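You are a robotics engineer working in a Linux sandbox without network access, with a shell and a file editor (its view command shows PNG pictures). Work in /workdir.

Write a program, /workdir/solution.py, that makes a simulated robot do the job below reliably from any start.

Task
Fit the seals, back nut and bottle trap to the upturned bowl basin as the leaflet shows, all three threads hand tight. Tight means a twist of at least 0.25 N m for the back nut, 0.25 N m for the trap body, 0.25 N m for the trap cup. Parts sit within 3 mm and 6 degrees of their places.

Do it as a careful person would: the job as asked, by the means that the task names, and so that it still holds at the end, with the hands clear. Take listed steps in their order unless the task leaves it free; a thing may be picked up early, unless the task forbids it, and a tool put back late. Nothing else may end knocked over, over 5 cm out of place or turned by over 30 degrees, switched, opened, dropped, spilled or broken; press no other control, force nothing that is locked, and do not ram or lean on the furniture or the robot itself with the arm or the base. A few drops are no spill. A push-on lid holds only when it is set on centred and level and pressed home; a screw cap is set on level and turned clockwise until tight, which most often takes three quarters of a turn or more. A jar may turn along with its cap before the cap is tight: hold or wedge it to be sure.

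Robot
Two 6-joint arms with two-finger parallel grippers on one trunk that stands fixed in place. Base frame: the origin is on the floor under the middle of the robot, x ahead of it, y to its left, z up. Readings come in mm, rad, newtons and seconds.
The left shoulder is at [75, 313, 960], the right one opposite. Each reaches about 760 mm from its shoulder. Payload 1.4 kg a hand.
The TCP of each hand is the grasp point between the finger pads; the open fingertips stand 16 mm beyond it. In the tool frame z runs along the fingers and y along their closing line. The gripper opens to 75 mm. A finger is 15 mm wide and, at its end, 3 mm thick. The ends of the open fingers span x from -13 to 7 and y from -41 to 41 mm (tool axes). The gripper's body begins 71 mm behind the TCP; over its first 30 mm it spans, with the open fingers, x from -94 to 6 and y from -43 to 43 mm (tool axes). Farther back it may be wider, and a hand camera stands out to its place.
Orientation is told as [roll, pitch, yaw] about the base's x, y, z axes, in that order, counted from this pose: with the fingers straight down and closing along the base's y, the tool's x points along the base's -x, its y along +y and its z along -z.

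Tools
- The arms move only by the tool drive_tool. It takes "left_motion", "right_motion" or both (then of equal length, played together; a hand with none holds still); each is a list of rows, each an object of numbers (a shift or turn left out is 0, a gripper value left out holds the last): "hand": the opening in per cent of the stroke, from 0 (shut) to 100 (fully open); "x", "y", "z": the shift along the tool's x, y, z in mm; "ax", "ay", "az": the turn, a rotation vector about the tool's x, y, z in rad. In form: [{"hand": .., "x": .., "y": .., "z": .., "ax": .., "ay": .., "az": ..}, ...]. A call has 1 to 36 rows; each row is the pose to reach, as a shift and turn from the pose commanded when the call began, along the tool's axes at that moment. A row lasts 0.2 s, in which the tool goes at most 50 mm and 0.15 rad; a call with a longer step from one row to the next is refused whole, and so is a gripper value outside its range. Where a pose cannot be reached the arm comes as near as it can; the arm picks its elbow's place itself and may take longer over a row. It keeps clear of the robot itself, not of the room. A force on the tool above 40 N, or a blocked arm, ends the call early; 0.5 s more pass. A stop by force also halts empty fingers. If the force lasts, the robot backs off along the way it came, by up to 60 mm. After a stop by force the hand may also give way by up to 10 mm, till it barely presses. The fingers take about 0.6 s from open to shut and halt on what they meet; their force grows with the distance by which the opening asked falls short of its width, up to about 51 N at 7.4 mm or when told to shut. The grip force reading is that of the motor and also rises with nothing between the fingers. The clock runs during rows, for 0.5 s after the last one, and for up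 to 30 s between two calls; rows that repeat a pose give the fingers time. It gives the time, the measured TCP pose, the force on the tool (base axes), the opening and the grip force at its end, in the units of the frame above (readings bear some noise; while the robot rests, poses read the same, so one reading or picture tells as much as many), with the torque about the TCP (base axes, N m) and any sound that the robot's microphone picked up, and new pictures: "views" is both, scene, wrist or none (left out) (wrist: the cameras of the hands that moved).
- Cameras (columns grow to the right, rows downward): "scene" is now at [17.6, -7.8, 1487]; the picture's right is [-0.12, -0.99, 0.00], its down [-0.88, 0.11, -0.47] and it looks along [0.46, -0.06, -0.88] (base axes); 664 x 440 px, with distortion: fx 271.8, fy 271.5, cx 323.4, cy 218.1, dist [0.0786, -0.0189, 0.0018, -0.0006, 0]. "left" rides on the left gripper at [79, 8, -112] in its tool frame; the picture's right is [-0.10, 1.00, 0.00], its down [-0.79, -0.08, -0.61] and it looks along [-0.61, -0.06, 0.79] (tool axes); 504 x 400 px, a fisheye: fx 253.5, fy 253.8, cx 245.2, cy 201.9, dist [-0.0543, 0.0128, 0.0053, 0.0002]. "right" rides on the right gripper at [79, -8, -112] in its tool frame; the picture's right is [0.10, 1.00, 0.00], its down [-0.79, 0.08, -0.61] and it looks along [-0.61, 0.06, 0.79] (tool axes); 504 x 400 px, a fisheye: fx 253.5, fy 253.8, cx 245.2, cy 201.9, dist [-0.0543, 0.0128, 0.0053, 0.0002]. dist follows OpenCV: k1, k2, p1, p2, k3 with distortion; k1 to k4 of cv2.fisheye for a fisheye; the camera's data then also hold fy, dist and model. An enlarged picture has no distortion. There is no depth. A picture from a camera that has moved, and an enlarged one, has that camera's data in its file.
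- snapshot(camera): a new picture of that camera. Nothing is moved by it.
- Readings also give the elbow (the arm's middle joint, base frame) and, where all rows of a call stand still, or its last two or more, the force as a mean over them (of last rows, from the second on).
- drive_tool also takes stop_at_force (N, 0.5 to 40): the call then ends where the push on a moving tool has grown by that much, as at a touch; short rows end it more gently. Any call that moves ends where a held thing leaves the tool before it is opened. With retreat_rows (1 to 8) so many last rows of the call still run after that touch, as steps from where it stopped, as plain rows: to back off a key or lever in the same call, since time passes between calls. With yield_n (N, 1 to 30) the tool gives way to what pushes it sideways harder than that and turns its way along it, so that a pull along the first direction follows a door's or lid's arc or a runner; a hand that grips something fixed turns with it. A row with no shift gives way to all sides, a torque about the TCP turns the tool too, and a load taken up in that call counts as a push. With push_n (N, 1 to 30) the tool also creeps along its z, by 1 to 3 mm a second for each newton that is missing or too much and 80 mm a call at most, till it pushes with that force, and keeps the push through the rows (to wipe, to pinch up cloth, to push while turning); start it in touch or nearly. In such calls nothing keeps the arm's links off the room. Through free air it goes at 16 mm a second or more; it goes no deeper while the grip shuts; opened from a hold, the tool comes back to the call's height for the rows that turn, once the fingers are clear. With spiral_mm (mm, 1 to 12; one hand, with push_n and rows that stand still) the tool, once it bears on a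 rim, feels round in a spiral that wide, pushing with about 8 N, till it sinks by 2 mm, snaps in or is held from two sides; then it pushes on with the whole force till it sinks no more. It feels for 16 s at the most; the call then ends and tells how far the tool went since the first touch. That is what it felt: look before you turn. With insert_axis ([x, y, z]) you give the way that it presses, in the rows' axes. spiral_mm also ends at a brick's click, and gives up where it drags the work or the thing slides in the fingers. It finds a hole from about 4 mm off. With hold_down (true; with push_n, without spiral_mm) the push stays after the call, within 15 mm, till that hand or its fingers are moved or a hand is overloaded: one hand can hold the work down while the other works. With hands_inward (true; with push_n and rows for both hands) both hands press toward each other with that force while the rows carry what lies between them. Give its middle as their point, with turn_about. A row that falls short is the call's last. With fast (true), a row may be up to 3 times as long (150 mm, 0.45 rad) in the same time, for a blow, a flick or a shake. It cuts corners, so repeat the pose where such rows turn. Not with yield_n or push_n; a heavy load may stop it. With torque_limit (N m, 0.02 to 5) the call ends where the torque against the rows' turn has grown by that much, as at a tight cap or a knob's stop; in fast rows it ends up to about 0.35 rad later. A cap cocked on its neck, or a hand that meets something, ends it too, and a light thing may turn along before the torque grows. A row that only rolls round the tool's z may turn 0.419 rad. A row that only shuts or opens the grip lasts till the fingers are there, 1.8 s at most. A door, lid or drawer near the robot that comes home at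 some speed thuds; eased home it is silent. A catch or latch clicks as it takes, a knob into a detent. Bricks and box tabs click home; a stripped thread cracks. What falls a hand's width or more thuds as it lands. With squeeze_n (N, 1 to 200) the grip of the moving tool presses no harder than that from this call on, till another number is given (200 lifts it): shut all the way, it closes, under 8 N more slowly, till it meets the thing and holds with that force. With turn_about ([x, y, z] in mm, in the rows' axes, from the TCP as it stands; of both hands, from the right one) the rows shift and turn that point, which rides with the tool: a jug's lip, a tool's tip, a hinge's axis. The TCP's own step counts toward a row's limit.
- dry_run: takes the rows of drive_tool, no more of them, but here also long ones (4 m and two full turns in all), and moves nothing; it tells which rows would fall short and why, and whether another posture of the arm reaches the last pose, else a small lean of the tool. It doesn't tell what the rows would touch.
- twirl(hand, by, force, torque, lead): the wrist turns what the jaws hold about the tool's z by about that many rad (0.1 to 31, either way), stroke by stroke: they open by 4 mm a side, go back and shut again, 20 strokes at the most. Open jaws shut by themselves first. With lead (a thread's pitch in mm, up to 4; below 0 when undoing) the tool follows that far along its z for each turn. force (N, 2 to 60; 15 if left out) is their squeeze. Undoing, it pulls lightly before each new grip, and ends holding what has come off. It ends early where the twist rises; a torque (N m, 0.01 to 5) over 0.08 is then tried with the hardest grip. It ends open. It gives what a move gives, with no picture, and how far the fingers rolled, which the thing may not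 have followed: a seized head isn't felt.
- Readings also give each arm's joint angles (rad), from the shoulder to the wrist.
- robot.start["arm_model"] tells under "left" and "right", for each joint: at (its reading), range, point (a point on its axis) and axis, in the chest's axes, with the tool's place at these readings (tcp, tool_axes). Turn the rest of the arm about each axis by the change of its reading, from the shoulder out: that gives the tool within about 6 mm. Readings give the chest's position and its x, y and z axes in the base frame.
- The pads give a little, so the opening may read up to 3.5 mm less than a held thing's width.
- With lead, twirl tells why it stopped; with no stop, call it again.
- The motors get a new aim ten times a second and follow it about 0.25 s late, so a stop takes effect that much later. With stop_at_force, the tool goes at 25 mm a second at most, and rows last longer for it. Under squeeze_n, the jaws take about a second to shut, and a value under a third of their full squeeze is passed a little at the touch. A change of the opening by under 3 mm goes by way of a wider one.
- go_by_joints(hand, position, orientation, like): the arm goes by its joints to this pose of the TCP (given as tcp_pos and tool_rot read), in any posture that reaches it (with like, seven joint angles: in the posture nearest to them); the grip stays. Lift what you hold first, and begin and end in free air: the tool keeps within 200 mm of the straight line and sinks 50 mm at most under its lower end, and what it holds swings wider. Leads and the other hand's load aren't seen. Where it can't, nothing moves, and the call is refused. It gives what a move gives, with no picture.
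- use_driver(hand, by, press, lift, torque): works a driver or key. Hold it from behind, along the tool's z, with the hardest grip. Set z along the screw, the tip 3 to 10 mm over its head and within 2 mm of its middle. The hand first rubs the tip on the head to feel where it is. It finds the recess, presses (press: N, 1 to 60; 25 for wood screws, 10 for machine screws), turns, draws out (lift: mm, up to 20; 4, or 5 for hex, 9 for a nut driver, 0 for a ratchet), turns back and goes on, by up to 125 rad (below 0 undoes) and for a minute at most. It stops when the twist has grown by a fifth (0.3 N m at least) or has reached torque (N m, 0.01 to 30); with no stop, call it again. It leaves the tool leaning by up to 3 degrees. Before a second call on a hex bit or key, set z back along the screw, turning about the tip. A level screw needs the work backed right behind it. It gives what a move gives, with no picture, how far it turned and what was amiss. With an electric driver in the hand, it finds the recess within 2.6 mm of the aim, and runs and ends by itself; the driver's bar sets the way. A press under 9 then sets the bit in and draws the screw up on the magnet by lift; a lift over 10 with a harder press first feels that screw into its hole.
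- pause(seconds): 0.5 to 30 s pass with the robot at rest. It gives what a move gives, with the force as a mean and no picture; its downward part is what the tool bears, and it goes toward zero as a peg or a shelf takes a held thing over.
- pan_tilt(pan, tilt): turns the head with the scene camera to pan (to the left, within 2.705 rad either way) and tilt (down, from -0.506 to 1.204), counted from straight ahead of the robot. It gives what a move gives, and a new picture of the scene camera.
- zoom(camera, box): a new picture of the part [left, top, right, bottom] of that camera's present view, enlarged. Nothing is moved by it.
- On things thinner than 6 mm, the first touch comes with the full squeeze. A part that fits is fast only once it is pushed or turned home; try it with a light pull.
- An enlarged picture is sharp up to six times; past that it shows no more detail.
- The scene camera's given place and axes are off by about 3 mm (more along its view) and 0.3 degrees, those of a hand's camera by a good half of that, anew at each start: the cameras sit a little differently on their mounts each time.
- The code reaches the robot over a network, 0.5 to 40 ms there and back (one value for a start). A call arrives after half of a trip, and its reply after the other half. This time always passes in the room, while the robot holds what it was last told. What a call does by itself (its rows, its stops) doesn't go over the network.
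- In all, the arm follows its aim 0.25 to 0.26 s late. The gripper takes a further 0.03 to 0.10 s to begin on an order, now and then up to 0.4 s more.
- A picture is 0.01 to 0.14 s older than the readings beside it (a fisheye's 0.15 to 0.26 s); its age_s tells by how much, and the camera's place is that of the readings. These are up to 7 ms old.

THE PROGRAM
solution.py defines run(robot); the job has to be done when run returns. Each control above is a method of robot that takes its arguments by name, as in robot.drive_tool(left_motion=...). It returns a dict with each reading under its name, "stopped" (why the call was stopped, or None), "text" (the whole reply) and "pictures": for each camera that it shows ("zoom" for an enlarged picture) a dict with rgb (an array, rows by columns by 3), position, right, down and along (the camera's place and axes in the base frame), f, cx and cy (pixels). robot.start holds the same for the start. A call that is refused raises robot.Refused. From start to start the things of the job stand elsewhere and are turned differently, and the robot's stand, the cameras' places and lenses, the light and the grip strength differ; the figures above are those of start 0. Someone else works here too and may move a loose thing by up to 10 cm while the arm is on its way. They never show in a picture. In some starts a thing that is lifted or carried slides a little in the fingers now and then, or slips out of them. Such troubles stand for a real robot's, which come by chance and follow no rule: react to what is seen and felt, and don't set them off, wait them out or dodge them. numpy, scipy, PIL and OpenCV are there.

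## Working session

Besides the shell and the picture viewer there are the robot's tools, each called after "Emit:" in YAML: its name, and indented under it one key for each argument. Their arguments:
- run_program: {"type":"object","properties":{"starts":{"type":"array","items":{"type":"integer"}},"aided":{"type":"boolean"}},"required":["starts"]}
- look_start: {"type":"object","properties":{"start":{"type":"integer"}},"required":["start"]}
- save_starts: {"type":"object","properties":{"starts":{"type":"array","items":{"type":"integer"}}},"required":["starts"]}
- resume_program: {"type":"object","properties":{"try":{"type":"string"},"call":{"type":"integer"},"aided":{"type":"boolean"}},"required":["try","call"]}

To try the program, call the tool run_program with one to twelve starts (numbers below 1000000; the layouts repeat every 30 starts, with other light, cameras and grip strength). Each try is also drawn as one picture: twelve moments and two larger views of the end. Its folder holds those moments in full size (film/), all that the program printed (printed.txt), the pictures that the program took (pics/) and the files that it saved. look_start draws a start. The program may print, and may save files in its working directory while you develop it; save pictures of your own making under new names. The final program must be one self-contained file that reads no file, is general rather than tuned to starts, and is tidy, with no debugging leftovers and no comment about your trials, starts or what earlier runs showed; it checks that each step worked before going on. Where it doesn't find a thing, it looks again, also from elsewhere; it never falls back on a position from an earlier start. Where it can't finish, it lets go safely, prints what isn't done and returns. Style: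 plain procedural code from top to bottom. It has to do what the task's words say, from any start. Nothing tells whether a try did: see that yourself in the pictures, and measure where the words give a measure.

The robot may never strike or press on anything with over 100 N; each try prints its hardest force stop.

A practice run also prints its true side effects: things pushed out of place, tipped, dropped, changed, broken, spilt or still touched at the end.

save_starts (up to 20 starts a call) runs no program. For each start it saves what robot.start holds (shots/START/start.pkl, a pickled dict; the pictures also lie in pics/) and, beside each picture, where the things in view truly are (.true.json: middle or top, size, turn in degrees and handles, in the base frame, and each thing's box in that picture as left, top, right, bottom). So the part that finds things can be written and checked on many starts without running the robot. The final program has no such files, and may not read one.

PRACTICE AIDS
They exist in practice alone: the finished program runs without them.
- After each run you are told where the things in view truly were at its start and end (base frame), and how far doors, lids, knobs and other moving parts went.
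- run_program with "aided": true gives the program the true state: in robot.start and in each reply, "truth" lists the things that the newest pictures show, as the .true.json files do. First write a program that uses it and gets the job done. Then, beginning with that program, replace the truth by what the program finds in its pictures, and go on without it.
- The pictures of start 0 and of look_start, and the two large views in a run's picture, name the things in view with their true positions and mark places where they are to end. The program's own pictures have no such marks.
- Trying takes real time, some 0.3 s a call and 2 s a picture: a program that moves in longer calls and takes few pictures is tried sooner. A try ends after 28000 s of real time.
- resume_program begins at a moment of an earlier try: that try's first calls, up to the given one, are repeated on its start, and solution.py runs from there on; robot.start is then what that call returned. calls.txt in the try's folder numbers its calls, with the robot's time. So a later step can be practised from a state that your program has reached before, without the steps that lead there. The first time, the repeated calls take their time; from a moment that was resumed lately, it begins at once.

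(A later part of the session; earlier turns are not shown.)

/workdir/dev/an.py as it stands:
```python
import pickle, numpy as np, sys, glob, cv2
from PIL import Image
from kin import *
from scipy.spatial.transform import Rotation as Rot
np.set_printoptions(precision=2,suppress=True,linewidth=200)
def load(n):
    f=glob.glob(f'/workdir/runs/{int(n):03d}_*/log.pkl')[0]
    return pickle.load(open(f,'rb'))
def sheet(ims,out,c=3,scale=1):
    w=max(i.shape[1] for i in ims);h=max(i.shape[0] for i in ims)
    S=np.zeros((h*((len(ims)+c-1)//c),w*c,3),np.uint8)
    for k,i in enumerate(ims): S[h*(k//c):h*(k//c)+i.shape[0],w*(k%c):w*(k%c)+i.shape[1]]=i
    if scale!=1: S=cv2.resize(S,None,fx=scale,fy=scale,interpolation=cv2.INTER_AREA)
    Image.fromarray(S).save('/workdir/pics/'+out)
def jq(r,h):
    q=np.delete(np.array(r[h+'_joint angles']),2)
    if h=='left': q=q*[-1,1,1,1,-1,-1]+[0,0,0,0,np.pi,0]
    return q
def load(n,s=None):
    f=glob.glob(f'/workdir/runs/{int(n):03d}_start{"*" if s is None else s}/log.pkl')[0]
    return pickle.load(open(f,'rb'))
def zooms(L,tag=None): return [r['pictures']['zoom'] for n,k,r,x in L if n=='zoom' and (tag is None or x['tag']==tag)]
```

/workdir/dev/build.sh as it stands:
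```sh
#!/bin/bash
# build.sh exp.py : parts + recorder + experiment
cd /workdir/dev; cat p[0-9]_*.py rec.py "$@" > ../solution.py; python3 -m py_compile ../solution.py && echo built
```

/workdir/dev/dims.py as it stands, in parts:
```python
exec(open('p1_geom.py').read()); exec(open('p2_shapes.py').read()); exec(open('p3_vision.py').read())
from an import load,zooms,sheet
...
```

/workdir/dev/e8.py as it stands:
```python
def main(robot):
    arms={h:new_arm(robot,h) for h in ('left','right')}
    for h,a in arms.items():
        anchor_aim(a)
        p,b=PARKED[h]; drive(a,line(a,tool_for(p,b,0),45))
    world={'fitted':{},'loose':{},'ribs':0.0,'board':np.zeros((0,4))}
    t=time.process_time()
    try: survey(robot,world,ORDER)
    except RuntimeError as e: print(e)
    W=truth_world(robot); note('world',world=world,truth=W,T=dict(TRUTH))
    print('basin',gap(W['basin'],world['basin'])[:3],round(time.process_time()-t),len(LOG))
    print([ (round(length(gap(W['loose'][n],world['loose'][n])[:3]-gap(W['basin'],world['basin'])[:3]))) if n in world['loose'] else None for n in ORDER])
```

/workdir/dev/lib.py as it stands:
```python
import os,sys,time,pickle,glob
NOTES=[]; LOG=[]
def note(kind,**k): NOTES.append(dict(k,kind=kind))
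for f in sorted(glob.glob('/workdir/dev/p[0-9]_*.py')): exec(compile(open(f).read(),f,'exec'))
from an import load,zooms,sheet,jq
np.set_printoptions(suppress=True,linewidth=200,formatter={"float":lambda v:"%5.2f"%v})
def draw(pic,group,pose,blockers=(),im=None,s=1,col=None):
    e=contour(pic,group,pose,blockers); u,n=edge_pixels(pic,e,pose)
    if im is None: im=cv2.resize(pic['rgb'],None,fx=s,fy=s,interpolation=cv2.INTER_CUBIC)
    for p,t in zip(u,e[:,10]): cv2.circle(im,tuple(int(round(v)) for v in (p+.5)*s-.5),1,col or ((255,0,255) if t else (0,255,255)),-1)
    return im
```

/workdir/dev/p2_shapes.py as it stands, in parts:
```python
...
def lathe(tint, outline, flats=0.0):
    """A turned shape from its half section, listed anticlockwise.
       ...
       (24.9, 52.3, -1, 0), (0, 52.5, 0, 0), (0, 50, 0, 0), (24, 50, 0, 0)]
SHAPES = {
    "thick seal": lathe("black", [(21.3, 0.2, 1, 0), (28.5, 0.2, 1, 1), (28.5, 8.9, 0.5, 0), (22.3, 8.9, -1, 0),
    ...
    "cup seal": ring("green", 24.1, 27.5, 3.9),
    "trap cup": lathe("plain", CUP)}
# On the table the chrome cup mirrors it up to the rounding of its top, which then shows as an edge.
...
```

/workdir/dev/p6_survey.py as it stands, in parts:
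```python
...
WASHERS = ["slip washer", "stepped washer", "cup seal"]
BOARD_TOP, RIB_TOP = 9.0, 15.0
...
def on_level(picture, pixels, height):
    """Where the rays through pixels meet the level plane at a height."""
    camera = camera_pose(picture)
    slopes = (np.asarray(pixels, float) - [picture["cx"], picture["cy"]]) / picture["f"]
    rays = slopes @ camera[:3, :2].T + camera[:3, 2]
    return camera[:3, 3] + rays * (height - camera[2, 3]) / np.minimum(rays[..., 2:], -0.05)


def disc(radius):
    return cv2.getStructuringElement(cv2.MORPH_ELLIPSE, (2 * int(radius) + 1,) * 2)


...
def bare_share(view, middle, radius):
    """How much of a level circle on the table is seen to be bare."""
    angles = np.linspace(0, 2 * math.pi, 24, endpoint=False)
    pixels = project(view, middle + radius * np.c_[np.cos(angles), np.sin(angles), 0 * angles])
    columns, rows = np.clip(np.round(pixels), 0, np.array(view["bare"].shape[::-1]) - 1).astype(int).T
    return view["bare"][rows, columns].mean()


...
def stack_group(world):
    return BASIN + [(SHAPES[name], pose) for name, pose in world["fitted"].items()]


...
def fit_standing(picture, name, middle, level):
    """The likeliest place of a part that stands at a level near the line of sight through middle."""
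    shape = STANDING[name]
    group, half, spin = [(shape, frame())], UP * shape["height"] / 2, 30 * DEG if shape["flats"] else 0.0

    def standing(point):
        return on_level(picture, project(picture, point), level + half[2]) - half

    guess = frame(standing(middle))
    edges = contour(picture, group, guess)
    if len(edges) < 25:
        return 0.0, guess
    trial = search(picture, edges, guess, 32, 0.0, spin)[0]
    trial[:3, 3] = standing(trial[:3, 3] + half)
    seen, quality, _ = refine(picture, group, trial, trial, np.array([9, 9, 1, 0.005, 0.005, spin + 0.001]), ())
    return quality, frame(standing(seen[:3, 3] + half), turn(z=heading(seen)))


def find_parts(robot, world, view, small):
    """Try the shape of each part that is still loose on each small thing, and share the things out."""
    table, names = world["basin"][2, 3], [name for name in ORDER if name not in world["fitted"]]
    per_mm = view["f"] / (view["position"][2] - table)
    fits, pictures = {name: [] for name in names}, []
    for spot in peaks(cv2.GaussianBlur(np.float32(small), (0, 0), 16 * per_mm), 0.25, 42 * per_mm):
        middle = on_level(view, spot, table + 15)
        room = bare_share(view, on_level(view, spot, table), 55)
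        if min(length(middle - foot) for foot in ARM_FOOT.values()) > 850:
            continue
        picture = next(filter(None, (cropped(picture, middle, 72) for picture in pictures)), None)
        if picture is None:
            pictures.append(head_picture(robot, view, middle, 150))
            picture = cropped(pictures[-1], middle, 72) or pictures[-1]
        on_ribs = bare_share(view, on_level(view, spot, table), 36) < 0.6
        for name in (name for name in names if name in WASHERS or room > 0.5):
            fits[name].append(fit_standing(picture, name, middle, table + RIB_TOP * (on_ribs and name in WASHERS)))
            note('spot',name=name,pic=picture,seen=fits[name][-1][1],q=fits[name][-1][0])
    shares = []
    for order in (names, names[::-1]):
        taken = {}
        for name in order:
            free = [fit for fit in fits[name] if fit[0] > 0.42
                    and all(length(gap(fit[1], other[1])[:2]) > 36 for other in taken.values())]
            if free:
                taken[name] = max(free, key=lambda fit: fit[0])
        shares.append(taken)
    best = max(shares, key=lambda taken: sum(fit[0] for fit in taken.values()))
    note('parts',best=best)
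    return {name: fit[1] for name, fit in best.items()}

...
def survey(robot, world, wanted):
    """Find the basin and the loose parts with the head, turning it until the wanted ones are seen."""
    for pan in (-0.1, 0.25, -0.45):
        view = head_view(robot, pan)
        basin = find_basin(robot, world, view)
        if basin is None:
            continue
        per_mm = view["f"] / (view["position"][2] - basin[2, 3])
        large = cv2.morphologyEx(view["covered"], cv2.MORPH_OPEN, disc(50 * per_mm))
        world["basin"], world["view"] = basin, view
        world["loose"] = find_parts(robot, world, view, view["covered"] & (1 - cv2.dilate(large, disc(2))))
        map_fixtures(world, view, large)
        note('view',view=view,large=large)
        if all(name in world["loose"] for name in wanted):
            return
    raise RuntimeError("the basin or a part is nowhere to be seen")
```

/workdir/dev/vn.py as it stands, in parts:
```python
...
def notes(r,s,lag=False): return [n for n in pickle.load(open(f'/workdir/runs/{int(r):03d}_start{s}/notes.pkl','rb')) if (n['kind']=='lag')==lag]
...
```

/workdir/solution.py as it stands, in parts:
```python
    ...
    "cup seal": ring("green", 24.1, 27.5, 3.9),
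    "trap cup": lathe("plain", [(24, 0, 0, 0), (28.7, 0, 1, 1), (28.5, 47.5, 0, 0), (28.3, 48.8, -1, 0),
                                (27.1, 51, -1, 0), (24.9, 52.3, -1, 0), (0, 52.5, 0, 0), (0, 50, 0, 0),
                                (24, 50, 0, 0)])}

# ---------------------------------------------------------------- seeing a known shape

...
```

View /workdir/pics/a.png

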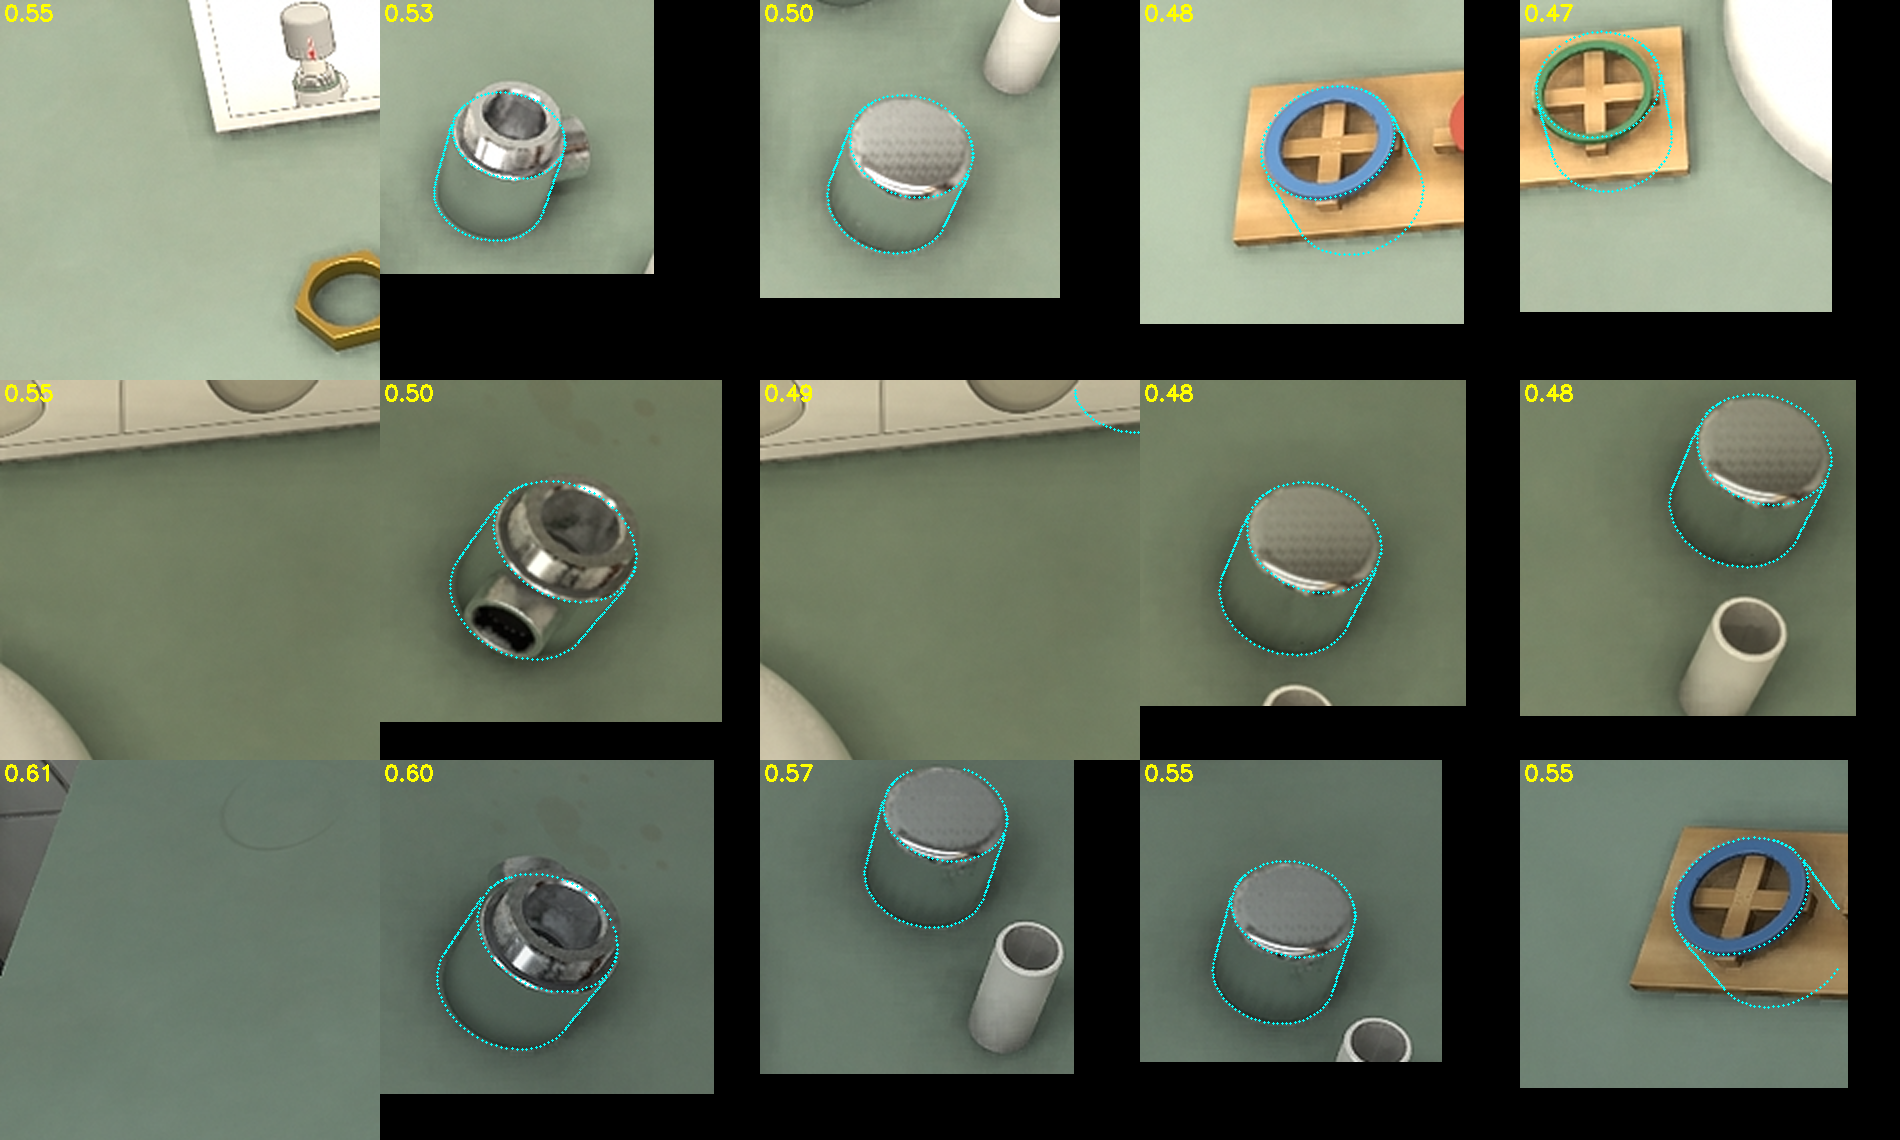

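```bash
cd /workdir/dev && python3 - <<'E'
s=open('p2_shapes.py').read()
a=s.index('    "trap cup": lathe(')
s=s[:a]+'''    "trap cup": lathe("plain", [(24, 0, 0, 0), (28.7, 0, 1, 1), (28.5, 47.5, 0, 0), (28.3, 48.8, -1, 0),
                                (27.1, 51, -1, 0), (24.9, 52.3, -1, 0), (0, 52.5, 0, 0), (0, 50, 0, 0),
                                (24, 50, 0, 0)])}

'''
a=s.index('CUP = '); b=s.index('SHAPES = {')
s=s[:a]+s[b:]
open('p2_shapes.py','w').write(s)
s=open('p6_survey.py').read()
s=s.replace('STANDING[name]','SHAPES[name]')
a=s.index('        on_ribs = bare_share'); b=s.index('            note(\'spot\'')
s=s[:a]+'''        on_ribs = bare_share(view, on_level(view, spot, table), 36) < 0.6
        for name in names:
            quality, pose = fit_standing(picture, name, middle, table + RIB_TOP * (on_ribs and name in WASHERS))
            apart = 1.0 if name in WASHERS else min(1.0, 0.35 + bare_share(view, pose[:3, 3], 45))
            fits[name].append((quality * apart, pose))
'''+s[b:]
s=s.replace('''        room = bare_share(view, on_level(view, spot, table), 55)\n''','')
s=s.replace('cv2.dilate(large, disc(2))','cv2.dilate(large, disc(18 * per_mm))').replace('fit[0] > 0.42','fit[0] > 0.4')
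open('p6_survey.py','w').write(s)
E
python3 q2.py; ./build.sh ex.py e8.py
```

```text
0 24 [ 1.61 -1.44 -4.97] [np.float64(0.86)] 18 -93 -93.0
    [(3, 0.94, 0.47), (2, 0.78, 0.42), (3, 0.88, 0.25), (3, 0.74, 0.51), (7, 0.73, 0.43), (2, 0.79, 0.5), (2, 0.91, 0.48), (1, 0.58, 0.54)]
3 31 [-7.07 -0.90  2.62] [np.float64(0.83)] 22 -90 -90.0
    [(7, 0.95, 0.48), (7, 0.74, 0.45), (6, 0.93, 0.23), (7, 0.72, 0.5), (9, 0.78, 0.47), (7, 0.78, 0.55), (7, 0.87, 0.43), (7, 0.54, 0.51)]
7 25 [ 0.64  0.79 -4.42] [np.float64(0.83)] 19 -86 -86.0
    [(3, 0.94, 0.44), (2, 0.79, 0.42), (2, 0.95, 0.21), (2, 0.74, 0.5), (8, 0.76, 0.41), (1, 0.84, 0.47), (2, 0.9, 0.44), (2, 0.59, 0.55)]
17 26 [-0.40  1.68 -6.64] [np.float64(0.86)] 20 -98 -98.0
    [(2, 0.95, 0.53), (3, 0.72, 0.41), (3, 0.94, 0.19), (3, 0.77, 0.5), (9, 0.8, 0.44), (2, 0.8, 0.46), (2, 0.92, 0.48), (2, 0.53, 0.77)]
18 29 [-0.12 -1.54 -6.73] [np.float64(0.83)] 21 -83 -84.0
    [(2, 0.95, 0.46), (2, 0.73, 0.43), (2, 0.94, 0.24), (2, 0.68, 0.5), (9, 0.71, 0.43), (2, 0.78, 0.5), (2, 0.9, 0.44), (3, 0.54, 0.59)]
20 30 [ 0.74 -3.11  3.45] [np.float64(0.83)] 26 -82 -81.0
    [(3, 0.92, 0.4), (3, 0.74, 0.41), (4, 0.92, 0.2), (3, 0.73, 0.46), (9, 0.76, 0.46), (3, 0.77, 0.49), (3, 0.87, 0.42), (3, 0.53, 0.61)]
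23 34 [ 5.00  1.57 -9.55] [np.float64(0.86)] 20 -93 -93.0
    [(5, 0.95, 0.44), (4, 0.77, 0.58), (5, 0.91, 0.2), (4, 0.79, 0.5), (1, 0.8, 0.44), (6, 0.82, 0.43), (5, 0.88, 0.45), (6, 0.67, 0.62)]
29 30 [-1.58  1.03 -5.47] [np.float64(0.86)] 24 0 -46.0
    [(2, 0.94, 0.43), None, None, None, (7, 0.75, 0.44), (2, 0.84, 0.38), (3, 0.85, 0.26), (2, 0.64, 0.58)]
built
```

Emit:
run_program:
  starts: [62,66,68,69,71,73,74,76,85,89,119,72]
  aided: true

```text
start 62: the program ran to its end; ended at 53 s after 17 calls; force stops 0; side effects: none; picture: runs/017_start62/film.png
truly, at the start (base frame, mm): thick seal middle [550.0, 207.0, 729.0], turned 109.0 degrees; slip washer middle [435.0, 193.0, 742.0], turned -96.0 degrees; stepped washer middle [427.0, 118.0, 745.0], turned -96.0 degrees; dip tube middle [491.0, -416.0, 756.0], turned -31.0 degrees; cup seal middle [419.0, 43.0, 742.0], turned -96.0 degrees; back nut middle [597.0, 13.0, 731.0], turned -120.0 degrees; trap body middle [488.0, -611.0, 758.0], turned 56.0 degrees; trap cup middle [751.0, -444.0, 751.0], turned 53.0 degrees; washer board middle [427.0, 118.0, 732.0], turned -96.0 degrees; bowl basin middle [535.0, -200.0, 782.0], turned -90.0 degrees
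truly, at the end (base frame, mm): thick seal middle [550.0, 207.0, 729.0], turned 109.0 degrees; slip washer middle [435.0, 193.0, 742.0], turned -96.0 degrees; stepped washer middle [427.0, 118.0, 745.0], turned -96.0 degrees; dip tube middle [491.0, -416.0, 756.0], turned -31.0 degrees; cup seal middle [419.0, 43.0, 742.0], turned -96.0 degrees; back nut middle [597.0, 13.0, 731.0], turned -120.0 degrees; trap body middle [488.0, -611.0, 758.0], turned 56.0 degrees; trap cup middle [751.0, -444.0, 751.0], turned 53.0 degrees
basin [ 3.17 -0.88 -5.6 ] 46 18
[1, 1, 1, 1, 6, 1, 1, 1]

start 66: the program crashed; ended at 41 s after 12 calls; force stops 0; side effects: none; picture: runs/017_start66/film.png
truly, at the start (base frame, mm): thick seal middle [647.0, 118.0, 729.0], turned 129.0 degrees; slip washer middle [467.0, 194.0, 742.0], turned -93.0 degrees; stepped washer middle [463.0, 119.0, 745.0], turned -93.0 degrees; dip tube middle [437.0, -342.0, 756.0], turned -98.0 degrees; cup seal middle [459.0, 45.0, 742.0], turned -93.0 degrees; back nut middle [562.0, 218.0, 731.0], turned 82.0 degrees; trap body middle [428.0, -545.0, 758.0], turned -10.0 degrees; trap cup middle [678.0, -361.0, 751.0], turned 64.0 degrees; washer board middle [463.0, 119.0, 732.0], turned -93.0 degrees
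truly, at the end (base frame, mm): thick seal middle [647.0, 118.0, 729.0], turned 129.0 degrees; slip washer middle [467.0, 194.0, 742.0], turned -93.0 degrees; stepped washer middle [463.0, 119.0, 745.0], turned -93.0 degrees; dip tube middle [437.0, -342.0, 756.0], turned -98.0 degrees; cup seal middle [459.0, 45.0, 742.0], turned -93.0 degrees; back nut middle [562.0, 218.0, 731.0], turned 82.0 degrees; trap body middle [428.0, -545.0, 758.0], turned -10.0 degrees; trap cup middle [678.0, -361.0, 751.0], turned 64.0 degrees
Traceback (most recent call last):
  File "solution.py", line 1178, in run
    try: main(robot)
         ~~~~^^^^^^^
  File "solution.py", line 1216, in main
    W=truth_world(robot); note('world',world=world,truth=W,T=dict(TRUTH))
  File "solution.py", line 1188, in truth_world
    world={'basin':frame([*T['bowl basin']['centre'][:2],725]),'fitted':{},'loose':{},'fixtures':np.zeros((0,4))}
                           ~^^^^^^^^^^^^^^
KeyError: 'bowl basin'

start 68: the program crashed; ended at 49 s after 23 calls; force stops 0; side effects: none; picture: runs/017_start68/film.png
truly, at the start (base frame, mm): thick seal middle [715.0, 174.0, 729.0], turned -74.0 degrees; slip washer middle [575.0, 309.0, 742.0], turned -103.0 degrees; stepped washer middle [558.0, 236.0, 745.0], turned -103.0 degrees; dip tube middle [438.0, -467.0, 756.0], turned 45.0 degrees; cup seal middle [541.0, 162.0, 742.0], turned -103.0 degrees; back nut middle [438.0, 223.0, 731.0], turned -127.0 degrees; trap body middle [479.0, -330.0, 758.0], turned 71.0 degrees; trap cup middle [621.0, -327.0, 751.0], turned -42.0 degrees; bowl basin middle [585.0, -100.0, 782.0], turned -90.0 degrees
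truly, at the end (base frame, mm): thick seal middle [715.0, 174.0, 729.0], turned -74.0 degrees; slip washer middle [575.0, 309.0, 742.0], turned -103.0 degrees; stepped washer middle [558.0, 236.0, 745.0], turned -103.0 degrees; dip tube middle [438.0, -467.0, 756.0], turned 45.0 degrees; cup seal middle [541.0, 162.0, 742.0], turned -103.0 degrees; back nut middle [438.0, 223.0, 731.0], turned -127.0 degrees; trap body middle [479.0, -330.0, 758.0], turned 71.0 degrees; trap cup middle [621.0, -327.0, 751.0], turned -42.0 degrees
the basin or a part is nowhere to be seen
Traceback (most recent call last):
  File "solution.py", line 1178, in run
    try: main(robot)
         ~~~~^^^^^^^
  File "solution.py", line 1216, in main
    W=truth_world(robot); note('world',world=world,truth=W,T=dict(TRUTH))
  File "solution.py", line 1190, in truth_world
    world['ribs']=T['washer board']['yaw']*DEG
                  ~^^^^^^^^^^^^^^^^
KeyError: 'washer board'

start 69: the program ran to its end; ended at 38 s after 14 calls; force stops 0; side effects: none; picture: runs/017_start69/film.png
truly, at the start (base frame, mm): thick seal middle [373.0, 169.0, 729.0], turned -126.0 degrees; slip washer middle [489.0, 153.0, 742.0], turned -89.0 degrees; stepped washer middle [491.0, 78.0, 745.0], turned -89.0 degrees; dip tube middle [507.0, -568.0, 756.0], turned 143.0 degrees; cup seal middle [492.0, 3.0, 742.0], turned -89.0 degrees; back nut middle [614.0, 79.0, 731.0], turned -143.0 degrees; trap body middle [355.0, -216.0, 758.0], turned 115.0 degrees; trap cup middle [578.0, -478.0, 751.0], turned -13.0 degrees; bowl basin middle [535.0, -200.0, 782.0], turned -90.0 degrees; washer board middle [491.0, 78.0, 732.0], turned -89.0 degrees
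truly, at the end (base frame, mm): thick seal middle [373.0, 169.0, 729.0], turned -126.0 degrees; slip washer middle [489.0, 153.0, 742.0], turned -89.0 degrees; stepped washer middle [491.0, 78.0, 745.0], turned -89.0 degrees; dip tube middle [507.0, -568.0, 756.0], turned 143.0 degrees; cup seal middle [492.0, 3.0, 742.0], turned -89.0 degrees; back nut middle [614.0, 79.0, 731.0], turned -143.0 degrees; trap body middle [355.0, -216.0, 758.0], turned 115.0 degrees; trap cup middle [578.0, -478.0, 751.0], turned -13.0 degrees
basin [ 4.7   0.6  -4.05] 44 15
[1, 1, 1, 1, 6, 1, 1, 0]

start 71: the program ran to its end; ended at 46 s after 15 calls; force stops 0; side effects: none; picture: runs/017_start71/film.png
truly, at the start (base frame, mm): thick seal middle [541.0, 290.0, 729.0], turned 5.0 degrees; slip washer middle [423.0, 129.0, 742.0], turned -84.0 degrees; stepped washer middle [430.0, 54.0, 745.0], turned -84.0 degrees; dip tube middle [459.0, -481.0, 756.0], turned 158.0 degrees; cup seal middle [437.0, -20.0, 742.0], turned -84.0 degrees; back nut middle [677.0, 207.0, 731.0], turned 101.0 degrees; trap body middle [524.0, -373.0, 758.0], turned -111.0 degrees; trap cup middle [622.0, -389.0, 751.0], turned 131.0 degrees; washer board middle [430.0, 54.0, 732.0], turned -84.0 degrees; bowl basin middle [535.0, -200.0, 782.0], turned -90.0 degrees
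truly, at the end (base frame, mm): thick seal middle [541.0, 290.0, 729.0], turned 5.0 degrees; slip washer middle [423.0, 129.0, 742.0], turned -84.0 degrees; stepped washer middle [430.0, 54.0, 745.0], turned -84.0 degrees; dip tube middle [459.0, -481.0, 756.0], turned 158.0 degrees; cup seal middle [437.0, -20.0, 742.0], turned -84.0 degrees; back nut middle [677.0, 207.0, 731.0], turned 101.0 degrees; trap body middle [524.0, -373.0, 758.0], turned -111.0 degrees; trap cup middle [622.0, -389.0, 751.0], turned 131.0 degrees
basin [ 3.15 -3.15 -0.61] 39 16
[2, 1, 3, 2, 6, 1, 1, 0]

start 73: the program crashed; ended at 28 s after 13 calls; force stops 0; side effects: none; picture: runs/017_start73/film.png
truly, at the start (base frame, mm): thick seal middle [502.0, 477.0, 729.0], turned -97.0 degrees; slip washer middle [617.0, 346.0, 742.0], turned -123.0 degrees; stepped washer middle [576.0, 283.0, 745.0], turned -123.0 degrees; dip tube middle [483.0, -125.0, 756.0], turned -80.0 degrees; cup seal middle [535.0, 220.0, 742.0], turned -123.0 degrees; back nut middle [749.0, 221.0, 731.0], turned -75.0 degrees; trap body middle [548.0, -247.0, 758.0], turned 109.0 degrees; trap cup middle [699.0, -193.0, 751.0], turned 17.0 degrees
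truly, at the end (base frame, mm): thick seal middle [502.0, 477.0, 729.0], turned -97.0 degrees; slip washer middle [617.0, 346.0, 742.0], turned -123.0 degrees; stepped washer middle [576.0, 283.0, 745.0], turned -123.0 degrees; dip tube middle [483.0, -125.0, 756.0], turned -80.0 degrees; cup seal middle [535.0, 220.0, 742.0], turned -123.0 degrees; back nut middle [749.0, 221.0, 731.0], turned -75.0 degrees; trap body middle [548.0, -247.0, 758.0], turned 109.0 degrees; trap cup middle [699.0, -193.0, 751.0], turned 17.0 degrees
Traceback (most recent call last):
  File "solution.py", line 1178, in run
    try: main(robot)
         ~~~~^^^^^^^
  File "solution.py", line 1216, in main
    W=truth_world(robot); note('world',world=world,truth=W,T=dict(TRUTH))
  File "solution.py", line 1188, in truth_world
    world={'basin':frame([*T['bowl basin']['centre'][:2],725]),'fitted':{},'loose':{},'fixtures':np.zeros((0,4))}
                           ~^^^^^^^^^^^^^^
KeyError: 'bowl basin'

start 74: the program ran to its end; ended at 40 s after 13 calls; force stops 0; side effects: none; picture: runs/017_start74/film.png
truly, at the start (base frame, mm): thick seal middle [515.0, 324.0, 729.0], turned -178.0 degrees; slip washer middle [558.0, 196.0, 742.0], turned -100.0 degrees; stepped washer middle [545.0, 122.0, 745.0], turned -100.0 degrees; dip tube middle [662.0, -444.0, 756.0], turned 115.0 degrees; cup seal middle [532.0, 48.0, 742.0], turned -100.0 degrees; back nut middle [710.0, 217.0, 731.0], turned 2.0 degrees; trap body middle [587.0, -355.0, 758.0], turned 115.0 degrees; trap cup middle [471.0, -381.0, 751.0], turned 179.0 degrees; bowl basin middle [585.0, -150.0, 782.0], turned -90.0 degrees; washer board middle [545.0, 122.0, 732.0], turned -100.0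 degrees
truly, at the end (base frame, mm): thick seal middle [515.0, 324.0, 729.0], turned -178.0 degrees; slip washer middle [558.0, 196.0, 742.0], turned -100.0 degrees; stepped washer middle [545.0, 122.0, 745.0], turned -100.0 degrees; dip tube middle [662.0, -444.0, 756.0], turned 115.0 degrees; cup seal middle [532.0, 48.0, 742.0], turned -100.0 degrees; back nut middle [710.0, 217.0, 731.0], turned 2.0 degrees; trap body middle [587.0, -355.0, 758.0], turned 115.0 degrees; trap cup middle [471.0, -381.0, 751.0], turned 179.0 degrees
basin [-3.24  6.13 -6.28] 39 14
[1, 1, 2, 19, 6, 1, 1, 0]

start 76: the program ran to its end; ended at 40 s after 13 calls; force stops 0; side effects: none; picture: runs/017_start76/film.png
truly, at the start (base frame, mm): thick seal middle [374.0, 315.0, 729.0], turned 14.0 degrees; slip washer middle [510.0, 317.0, 742.0], turned -71.0 degrees; stepped washer middle [534.0, 246.0, 745.0], turned -71.0 degrees; dip tube middle [517.0, -274.0, 756.0], turned 97.0 degrees; cup seal middle [558.0, 175.0, 742.0], turned -71.0 degrees; back nut middle [703.0, 130.0, 731.0], turned 137.0 degrees; trap body middle [437.0, -323.0, 758.0], turned 180.0 degrees; trap cup middle [365.0, -189.0, 751.0], turned -106.0 degrees; washer board middle [534.0, 246.0, 732.0], turned -71.0 degrees; bowl basin middle [535.0, -100.0, 782.0], turned -90.0 degrees
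truly, at the end (base frame, mm): thick seal middle [374.0, 315.0, 729.0], turned 14.0 degrees; slip washer middle [510.0, 317.0, 742.0], turned -71.0 degrees; stepped washer middle [534.0, 246.0, 745.0], turned -71.0 degrees; dip tube middle [517.0, -274.0, 756.0], turned 97.0 degrees; cup seal middle [558.0, 175.0, 742.0], turned -71.0 degrees; back nut middle [703.0, 130.0, 731.0], turned 137.0 degrees; trap body middle [437.0, -323.0, 758.0], turned 180.0 degrees; trap cup middle [365.0, -189.0, 751.0], turned -106.0 degrees
basin [3.39 3.02 2.72] 35 14
[2, 2, 2, 1, 6, 1, 1, 0]

start 85: the program ran to its end; ended at 51 s after 16 calls; force stops 0; side effects: none; picture: runs/017_start85/film.png
truly, at the start (base frame, mm): thick seal middle [370.0, -16.0, 729.0], turned -42.0 degrees; slip washer middle [473.0, 136.0, 742.0], turned -90.0 degrees; stepped washer middle [473.0, 61.0, 745.0], turned -90.0 degrees; dip tube middle [546.0, -431.0, 756.0], turned 33.0 degrees; cup seal middle [472.0, -14.0, 742.0], turned -90.0 degrees; back nut middle [677.0, 179.0, 731.0], turned 175.0 degrees; trap body middle [529.0, -630.0, 758.0], turned -103.0 degrees; trap cup middle [353.0, -443.0, 751.0], turned 170.0 degrees; bowl basin middle [535.0, -200.0, 782.0], turned -90.0 degrees; washer board middle [473.0, 61.0, 732.0], turned -90.0 degrees
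truly, at the end (base frame, mm): thick seal middle [370.0, -16.0, 729.0], turned -42.0 degrees; slip washer middle [473.0, 136.0, 742.0], turned -90.0 degrees; stepped washer middle [473.0, 61.0, 745.0], turned -90.0 degrees; dip tube middle [546.0, -431.0, 756.0], turned 33.0 degrees; cup seal middle [472.0, -14.0, 742.0], turned -90.0 degrees; back nut middle [677.0, 179.0, 731.0], turned 175.0 degrees; trap body middle [529.0, -630.0, 758.0], turned -103.0 degrees; trap cup middle [353.0, -443.0, 751.0], turned 170.0 degrees
basin [-2.31  6.94 -2.82] 44 17
[1, 1, 2, 1, 6, 0, 1, 1]

start 89: the program ran to its end; ended at 45 s after 12 calls; force stops 0; side effects: none; picture: runs/017_start89/film.png
truly, at the start (base frame, mm): thick seal middle [412.0, 195.0, 729.0], turned -64.0 degrees; slip washer middle [212.0, 258.0, 742.0], turned -46.0 degrees; stepped washer middle [264.0, 204.0, 745.0], turned -46.0 degrees; dip tube middle [358.0, -77.0, 756.0], turned -135.0 degrees; cup seal middle [316.0, 150.0, 742.0], turned -46.0 degrees; back nut middle [284.0, 37.0, 731.0], turned 126.0 degrees; trap body middle [699.0, -133.0, 758.0], turned -178.0 degrees; trap cup middle [684.0, -262.0, 751.0], turned -130.0 degrees; washer board middle [264.0, 204.0, 732.0], turned -46.0 degrees; bowl basin middle [520.0, 25.0, 782.0], turned -45.0 degrees
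truly, at the end (base frame, mm): thick seal middle [412.0, 195.0, 729.0], turned -64.0 degrees; slip washer middle [212.0, 258.0, 742.0], turned -46.0 degrees; stepped washer middle [264.0, 204.0, 745.0], turned -46.0 degrees; dip tube middle [358.0, -77.0, 756.0], turned -135.0 degrees; cup seal middle [316.0, 150.0, 742.0], turned -46.0 degrees; back nut middle [284.0, 37.0, 731.0], turned 126.0 degrees; trap body middle [699.0, -133.0, 758.0], turned -178.0 degrees; trap cup middle [684.0, -262.0, 751.0], turned -130.0 degrees; washer board middle [264.0, 204.0, 732.0], turned -46.0 degrees
basin [ 2.91 -0.29 -4.69] 38 13
[1, 1, 0, 1, 6, 0, 0, 1]

start 119: the program ran to its end; ended at 50 s after 14 calls; force stops 0; side effects: none; picture: runs/017_start119/film.png
truly, at the start (base frame, mm): thick seal middle [412.0, 195.0, 729.0], turned -64.0 degrees; slip washer middle [212.0, 258.0, 742.0], turned -46.0 degrees; stepped washer middle [264.0, 204.0, 745.0], turned -46.0 degrees; dip tube middle [358.0, -77.0, 756.0], turned -135.0 degrees; cup seal middle [316.0, 149.0, 742.0], turned -46.0 degrees; back nut middle [284.0, 37.0, 731.0], turned 126.0 degrees; trap body middle [699.0, -133.0, 758.0], turned -178.0 degrees; trap cup middle [684.0, -262.0, 751.0], turned -130.0 degrees; washer board middle [264.0, 204.0, 732.0], turned -46.0 degrees; bowl basin middle [520.0, 25.0, 782.0], turned -45.0 degrees
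truly, at the end (base frame, mm): thick seal middle [412.0, 195.0, 729.0], turned -64.0 degrees; slip washer middle [212.0, 258.0, 742.0], turned -46.0 degrees; stepped washer middle [264.0, 204.0, 745.0], turned -46.0 degrees; dip tube middle [358.0, -77.0, 756.0], turned -135.0 degrees; cup seal middle [316.0, 149.0, 742.0], turned -46.0 degrees; back nut middle [284.0, 37.0, 731.0], turned 126.0 degrees; trap body middle [699.0, -133.0, 758.0], turned -178.0 degrees; trap cup middle [684.0, -262.0, 751.0], turned -130.0 degrees; washer board middle [264.0, 204.0, 732.0], turned -46.0 degrees
basin [-2.42  1.99 -6.19] 42 15
[1, 1, 0, 1, 6, 0, 1, 0]

start 72: the program ran to its end; ended at 24 s after 10 calls; force stops 0; side effects: none; picture: runs/017_start72/film.png
truly, at the start (base frame, mm): thick seal middle [370.0, 80.0, 729.0], turned -21.0 degrees; slip washer middle [487.0, 300.0, 742.0], turned -85.0 degrees; stepped washer middle [493.0, 225.0, 745.0], turned -85.0 degrees; dip tube middle [497.0, -279.0, 756.0], turned 85.0 degrees; cup seal middle [499.0, 151.0, 742.0], turned -85.0 degrees; back nut middle [384.0, 177.0, 731.0], turned 134.0 degrees; trap body middle [453.0, -368.0, 758.0], turned 40.0 degrees; trap cup middle [483.0, -482.0, 751.0], turned -38.0 degrees; bowl basin middle [535.0, -100.0, 782.0], turned -90.0 degrees; washer board middle [493.0, 225.0, 732.0], turned -85.0 degrees
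truly, at the end (base frame, mm): thick seal middle [370.0, 80.0, 729.0], turned -21.0 degrees; slip washer middle [487.0, 300.0, 742.0], turned -85.0 degrees; stepped washer middle [493.0, 225.0, 745.0], turned -85.0 degrees; dip tube middle [497.0, -279.0, 756.0], turned 85.0 degrees; cup seal middle [499.0, 151.0, 742.0], turned -85.0 degrees; back nut middle [384.0, 177.0, 731.0], turned 134.0 degrees; trap body middle [453.0, -368.0, 758.0], turned 40.0 degrees; trap cup middle [483.0, -482.0, 751.0], turned -38.0 degrees
basin [ 3.19 -3.47 -3.19] 37 11
[1, 1, 1, 19, 7, 1, 0, 1]
```

```bash
cd /workdir/dev; cat > q5.py <<'E'
from lib import *
from vn import notes
ims=[]
for s in (68,72,74,66,73,89):
    N=notes(17,s); v=[n for n in N if n['kind']=='view'][0]; im=v['view']['rgb'].copy(); im[v['view']['covered']>0]=im[v['view']['covered']>0]//2+np.uint8((127,0,127)); im[v['large']>0]=(0,0,255)
    ims.append(im[80:330,130:540])
    for b in [n for n in N if n['kind']=='parts']: print(s,{k:(round(float(q),2),p[:3,3].round().astype(int).tolist()) for k,(q,p) in b['best'].items()})
sheet(ims,'a.png',3,1.6)
E
rm -f ../pics/a.png; python3 q5.py
```

```text
68 {'slip washer': (0.85, [578, 311, 737]), 'back nut': (0.94, [441, 225, 722]), 'stepped washer': (0.8, [561, 238, 737]), 'trap body': (0.77, [487, -331, 722]), 'dip tube': (0.67, [440, -465, 722]), 'cup seal': (0.89, [544, 165, 737])}
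72 {'thick seal': (0.93, [373, 77, 722]), 'slip washer': (0.81, [491, 297, 737]), 'back nut': (0.94, [388, 174, 722]), 'stepped washer': (0.88, [506, 227, 722]), 'trap body': (0.82, [460, -377, 722]), 'dip tube': (0.72, [500, -283, 722]), 'cup seal': (0.87, [502, 148, 737]), 'trap cup': (0.67, [486, -486, 722])}
74 {'thick seal': (0.85, [512, 331, 719]), 'slip washer': (0.8, [556, 203, 734]), 'back nut': (0.94, [708, 224, 719]), 'stepped washer': (0.85, [553, 132, 719]), 'trap body': (0.82, [589, -346, 719]), 'dip tube': (0.73, [658, -438, 719]), 'cup seal': (0.86, [529, 55, 734]), 'trap cup': (0.63, [467, -375, 719])}
66 {'thick seal': (0.86, [653, 122, 723]), 'slip washer': (0.78, [472, 198, 738]), 'back nut': (0.94, [568, 221, 723]), 'stepped washer': (0.78, [468, 123, 738]), 'trap body': (0.8, [432, -548, 723]), 'dip tube': (0.71, [441, -339, 723]), 'cup seal': (0.86, [464, 47, 738]), 'trap cup': (0.6, [683, -359, 723])}
73 {'trap cup': (0.58, [698, -192, 721]), 'cup seal': (0.88, [533, 222, 736]), 'dip tube': (0.76, [481, -124, 721]), 'trap body': (0.76, [553, -244, 721]), 'stepped washer': (0.82, [574, 285, 736]), 'back nut': (0.93, [747, 222, 721]), 'slip washer': (0.75, [615, 348, 736]), 'thick seal': (0.82, [500, 480, 721])}
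89 {'thick seal': (0.91, [415, 195, 720]), 'slip washer': (0.67, [215, 259, 735]), 'back nut': (0.86, [287, 37, 720]), 'stepped washer': (0.79, [267, 204, 735]), 'trap body': (0.82, [702, -127, 720]), 'dip tube': (0.76, [361, -77, 720]), 'cup seal': (0.83, [319, 150, 735]), 'trap cup': (0.67, [687, -262, 720])}
```

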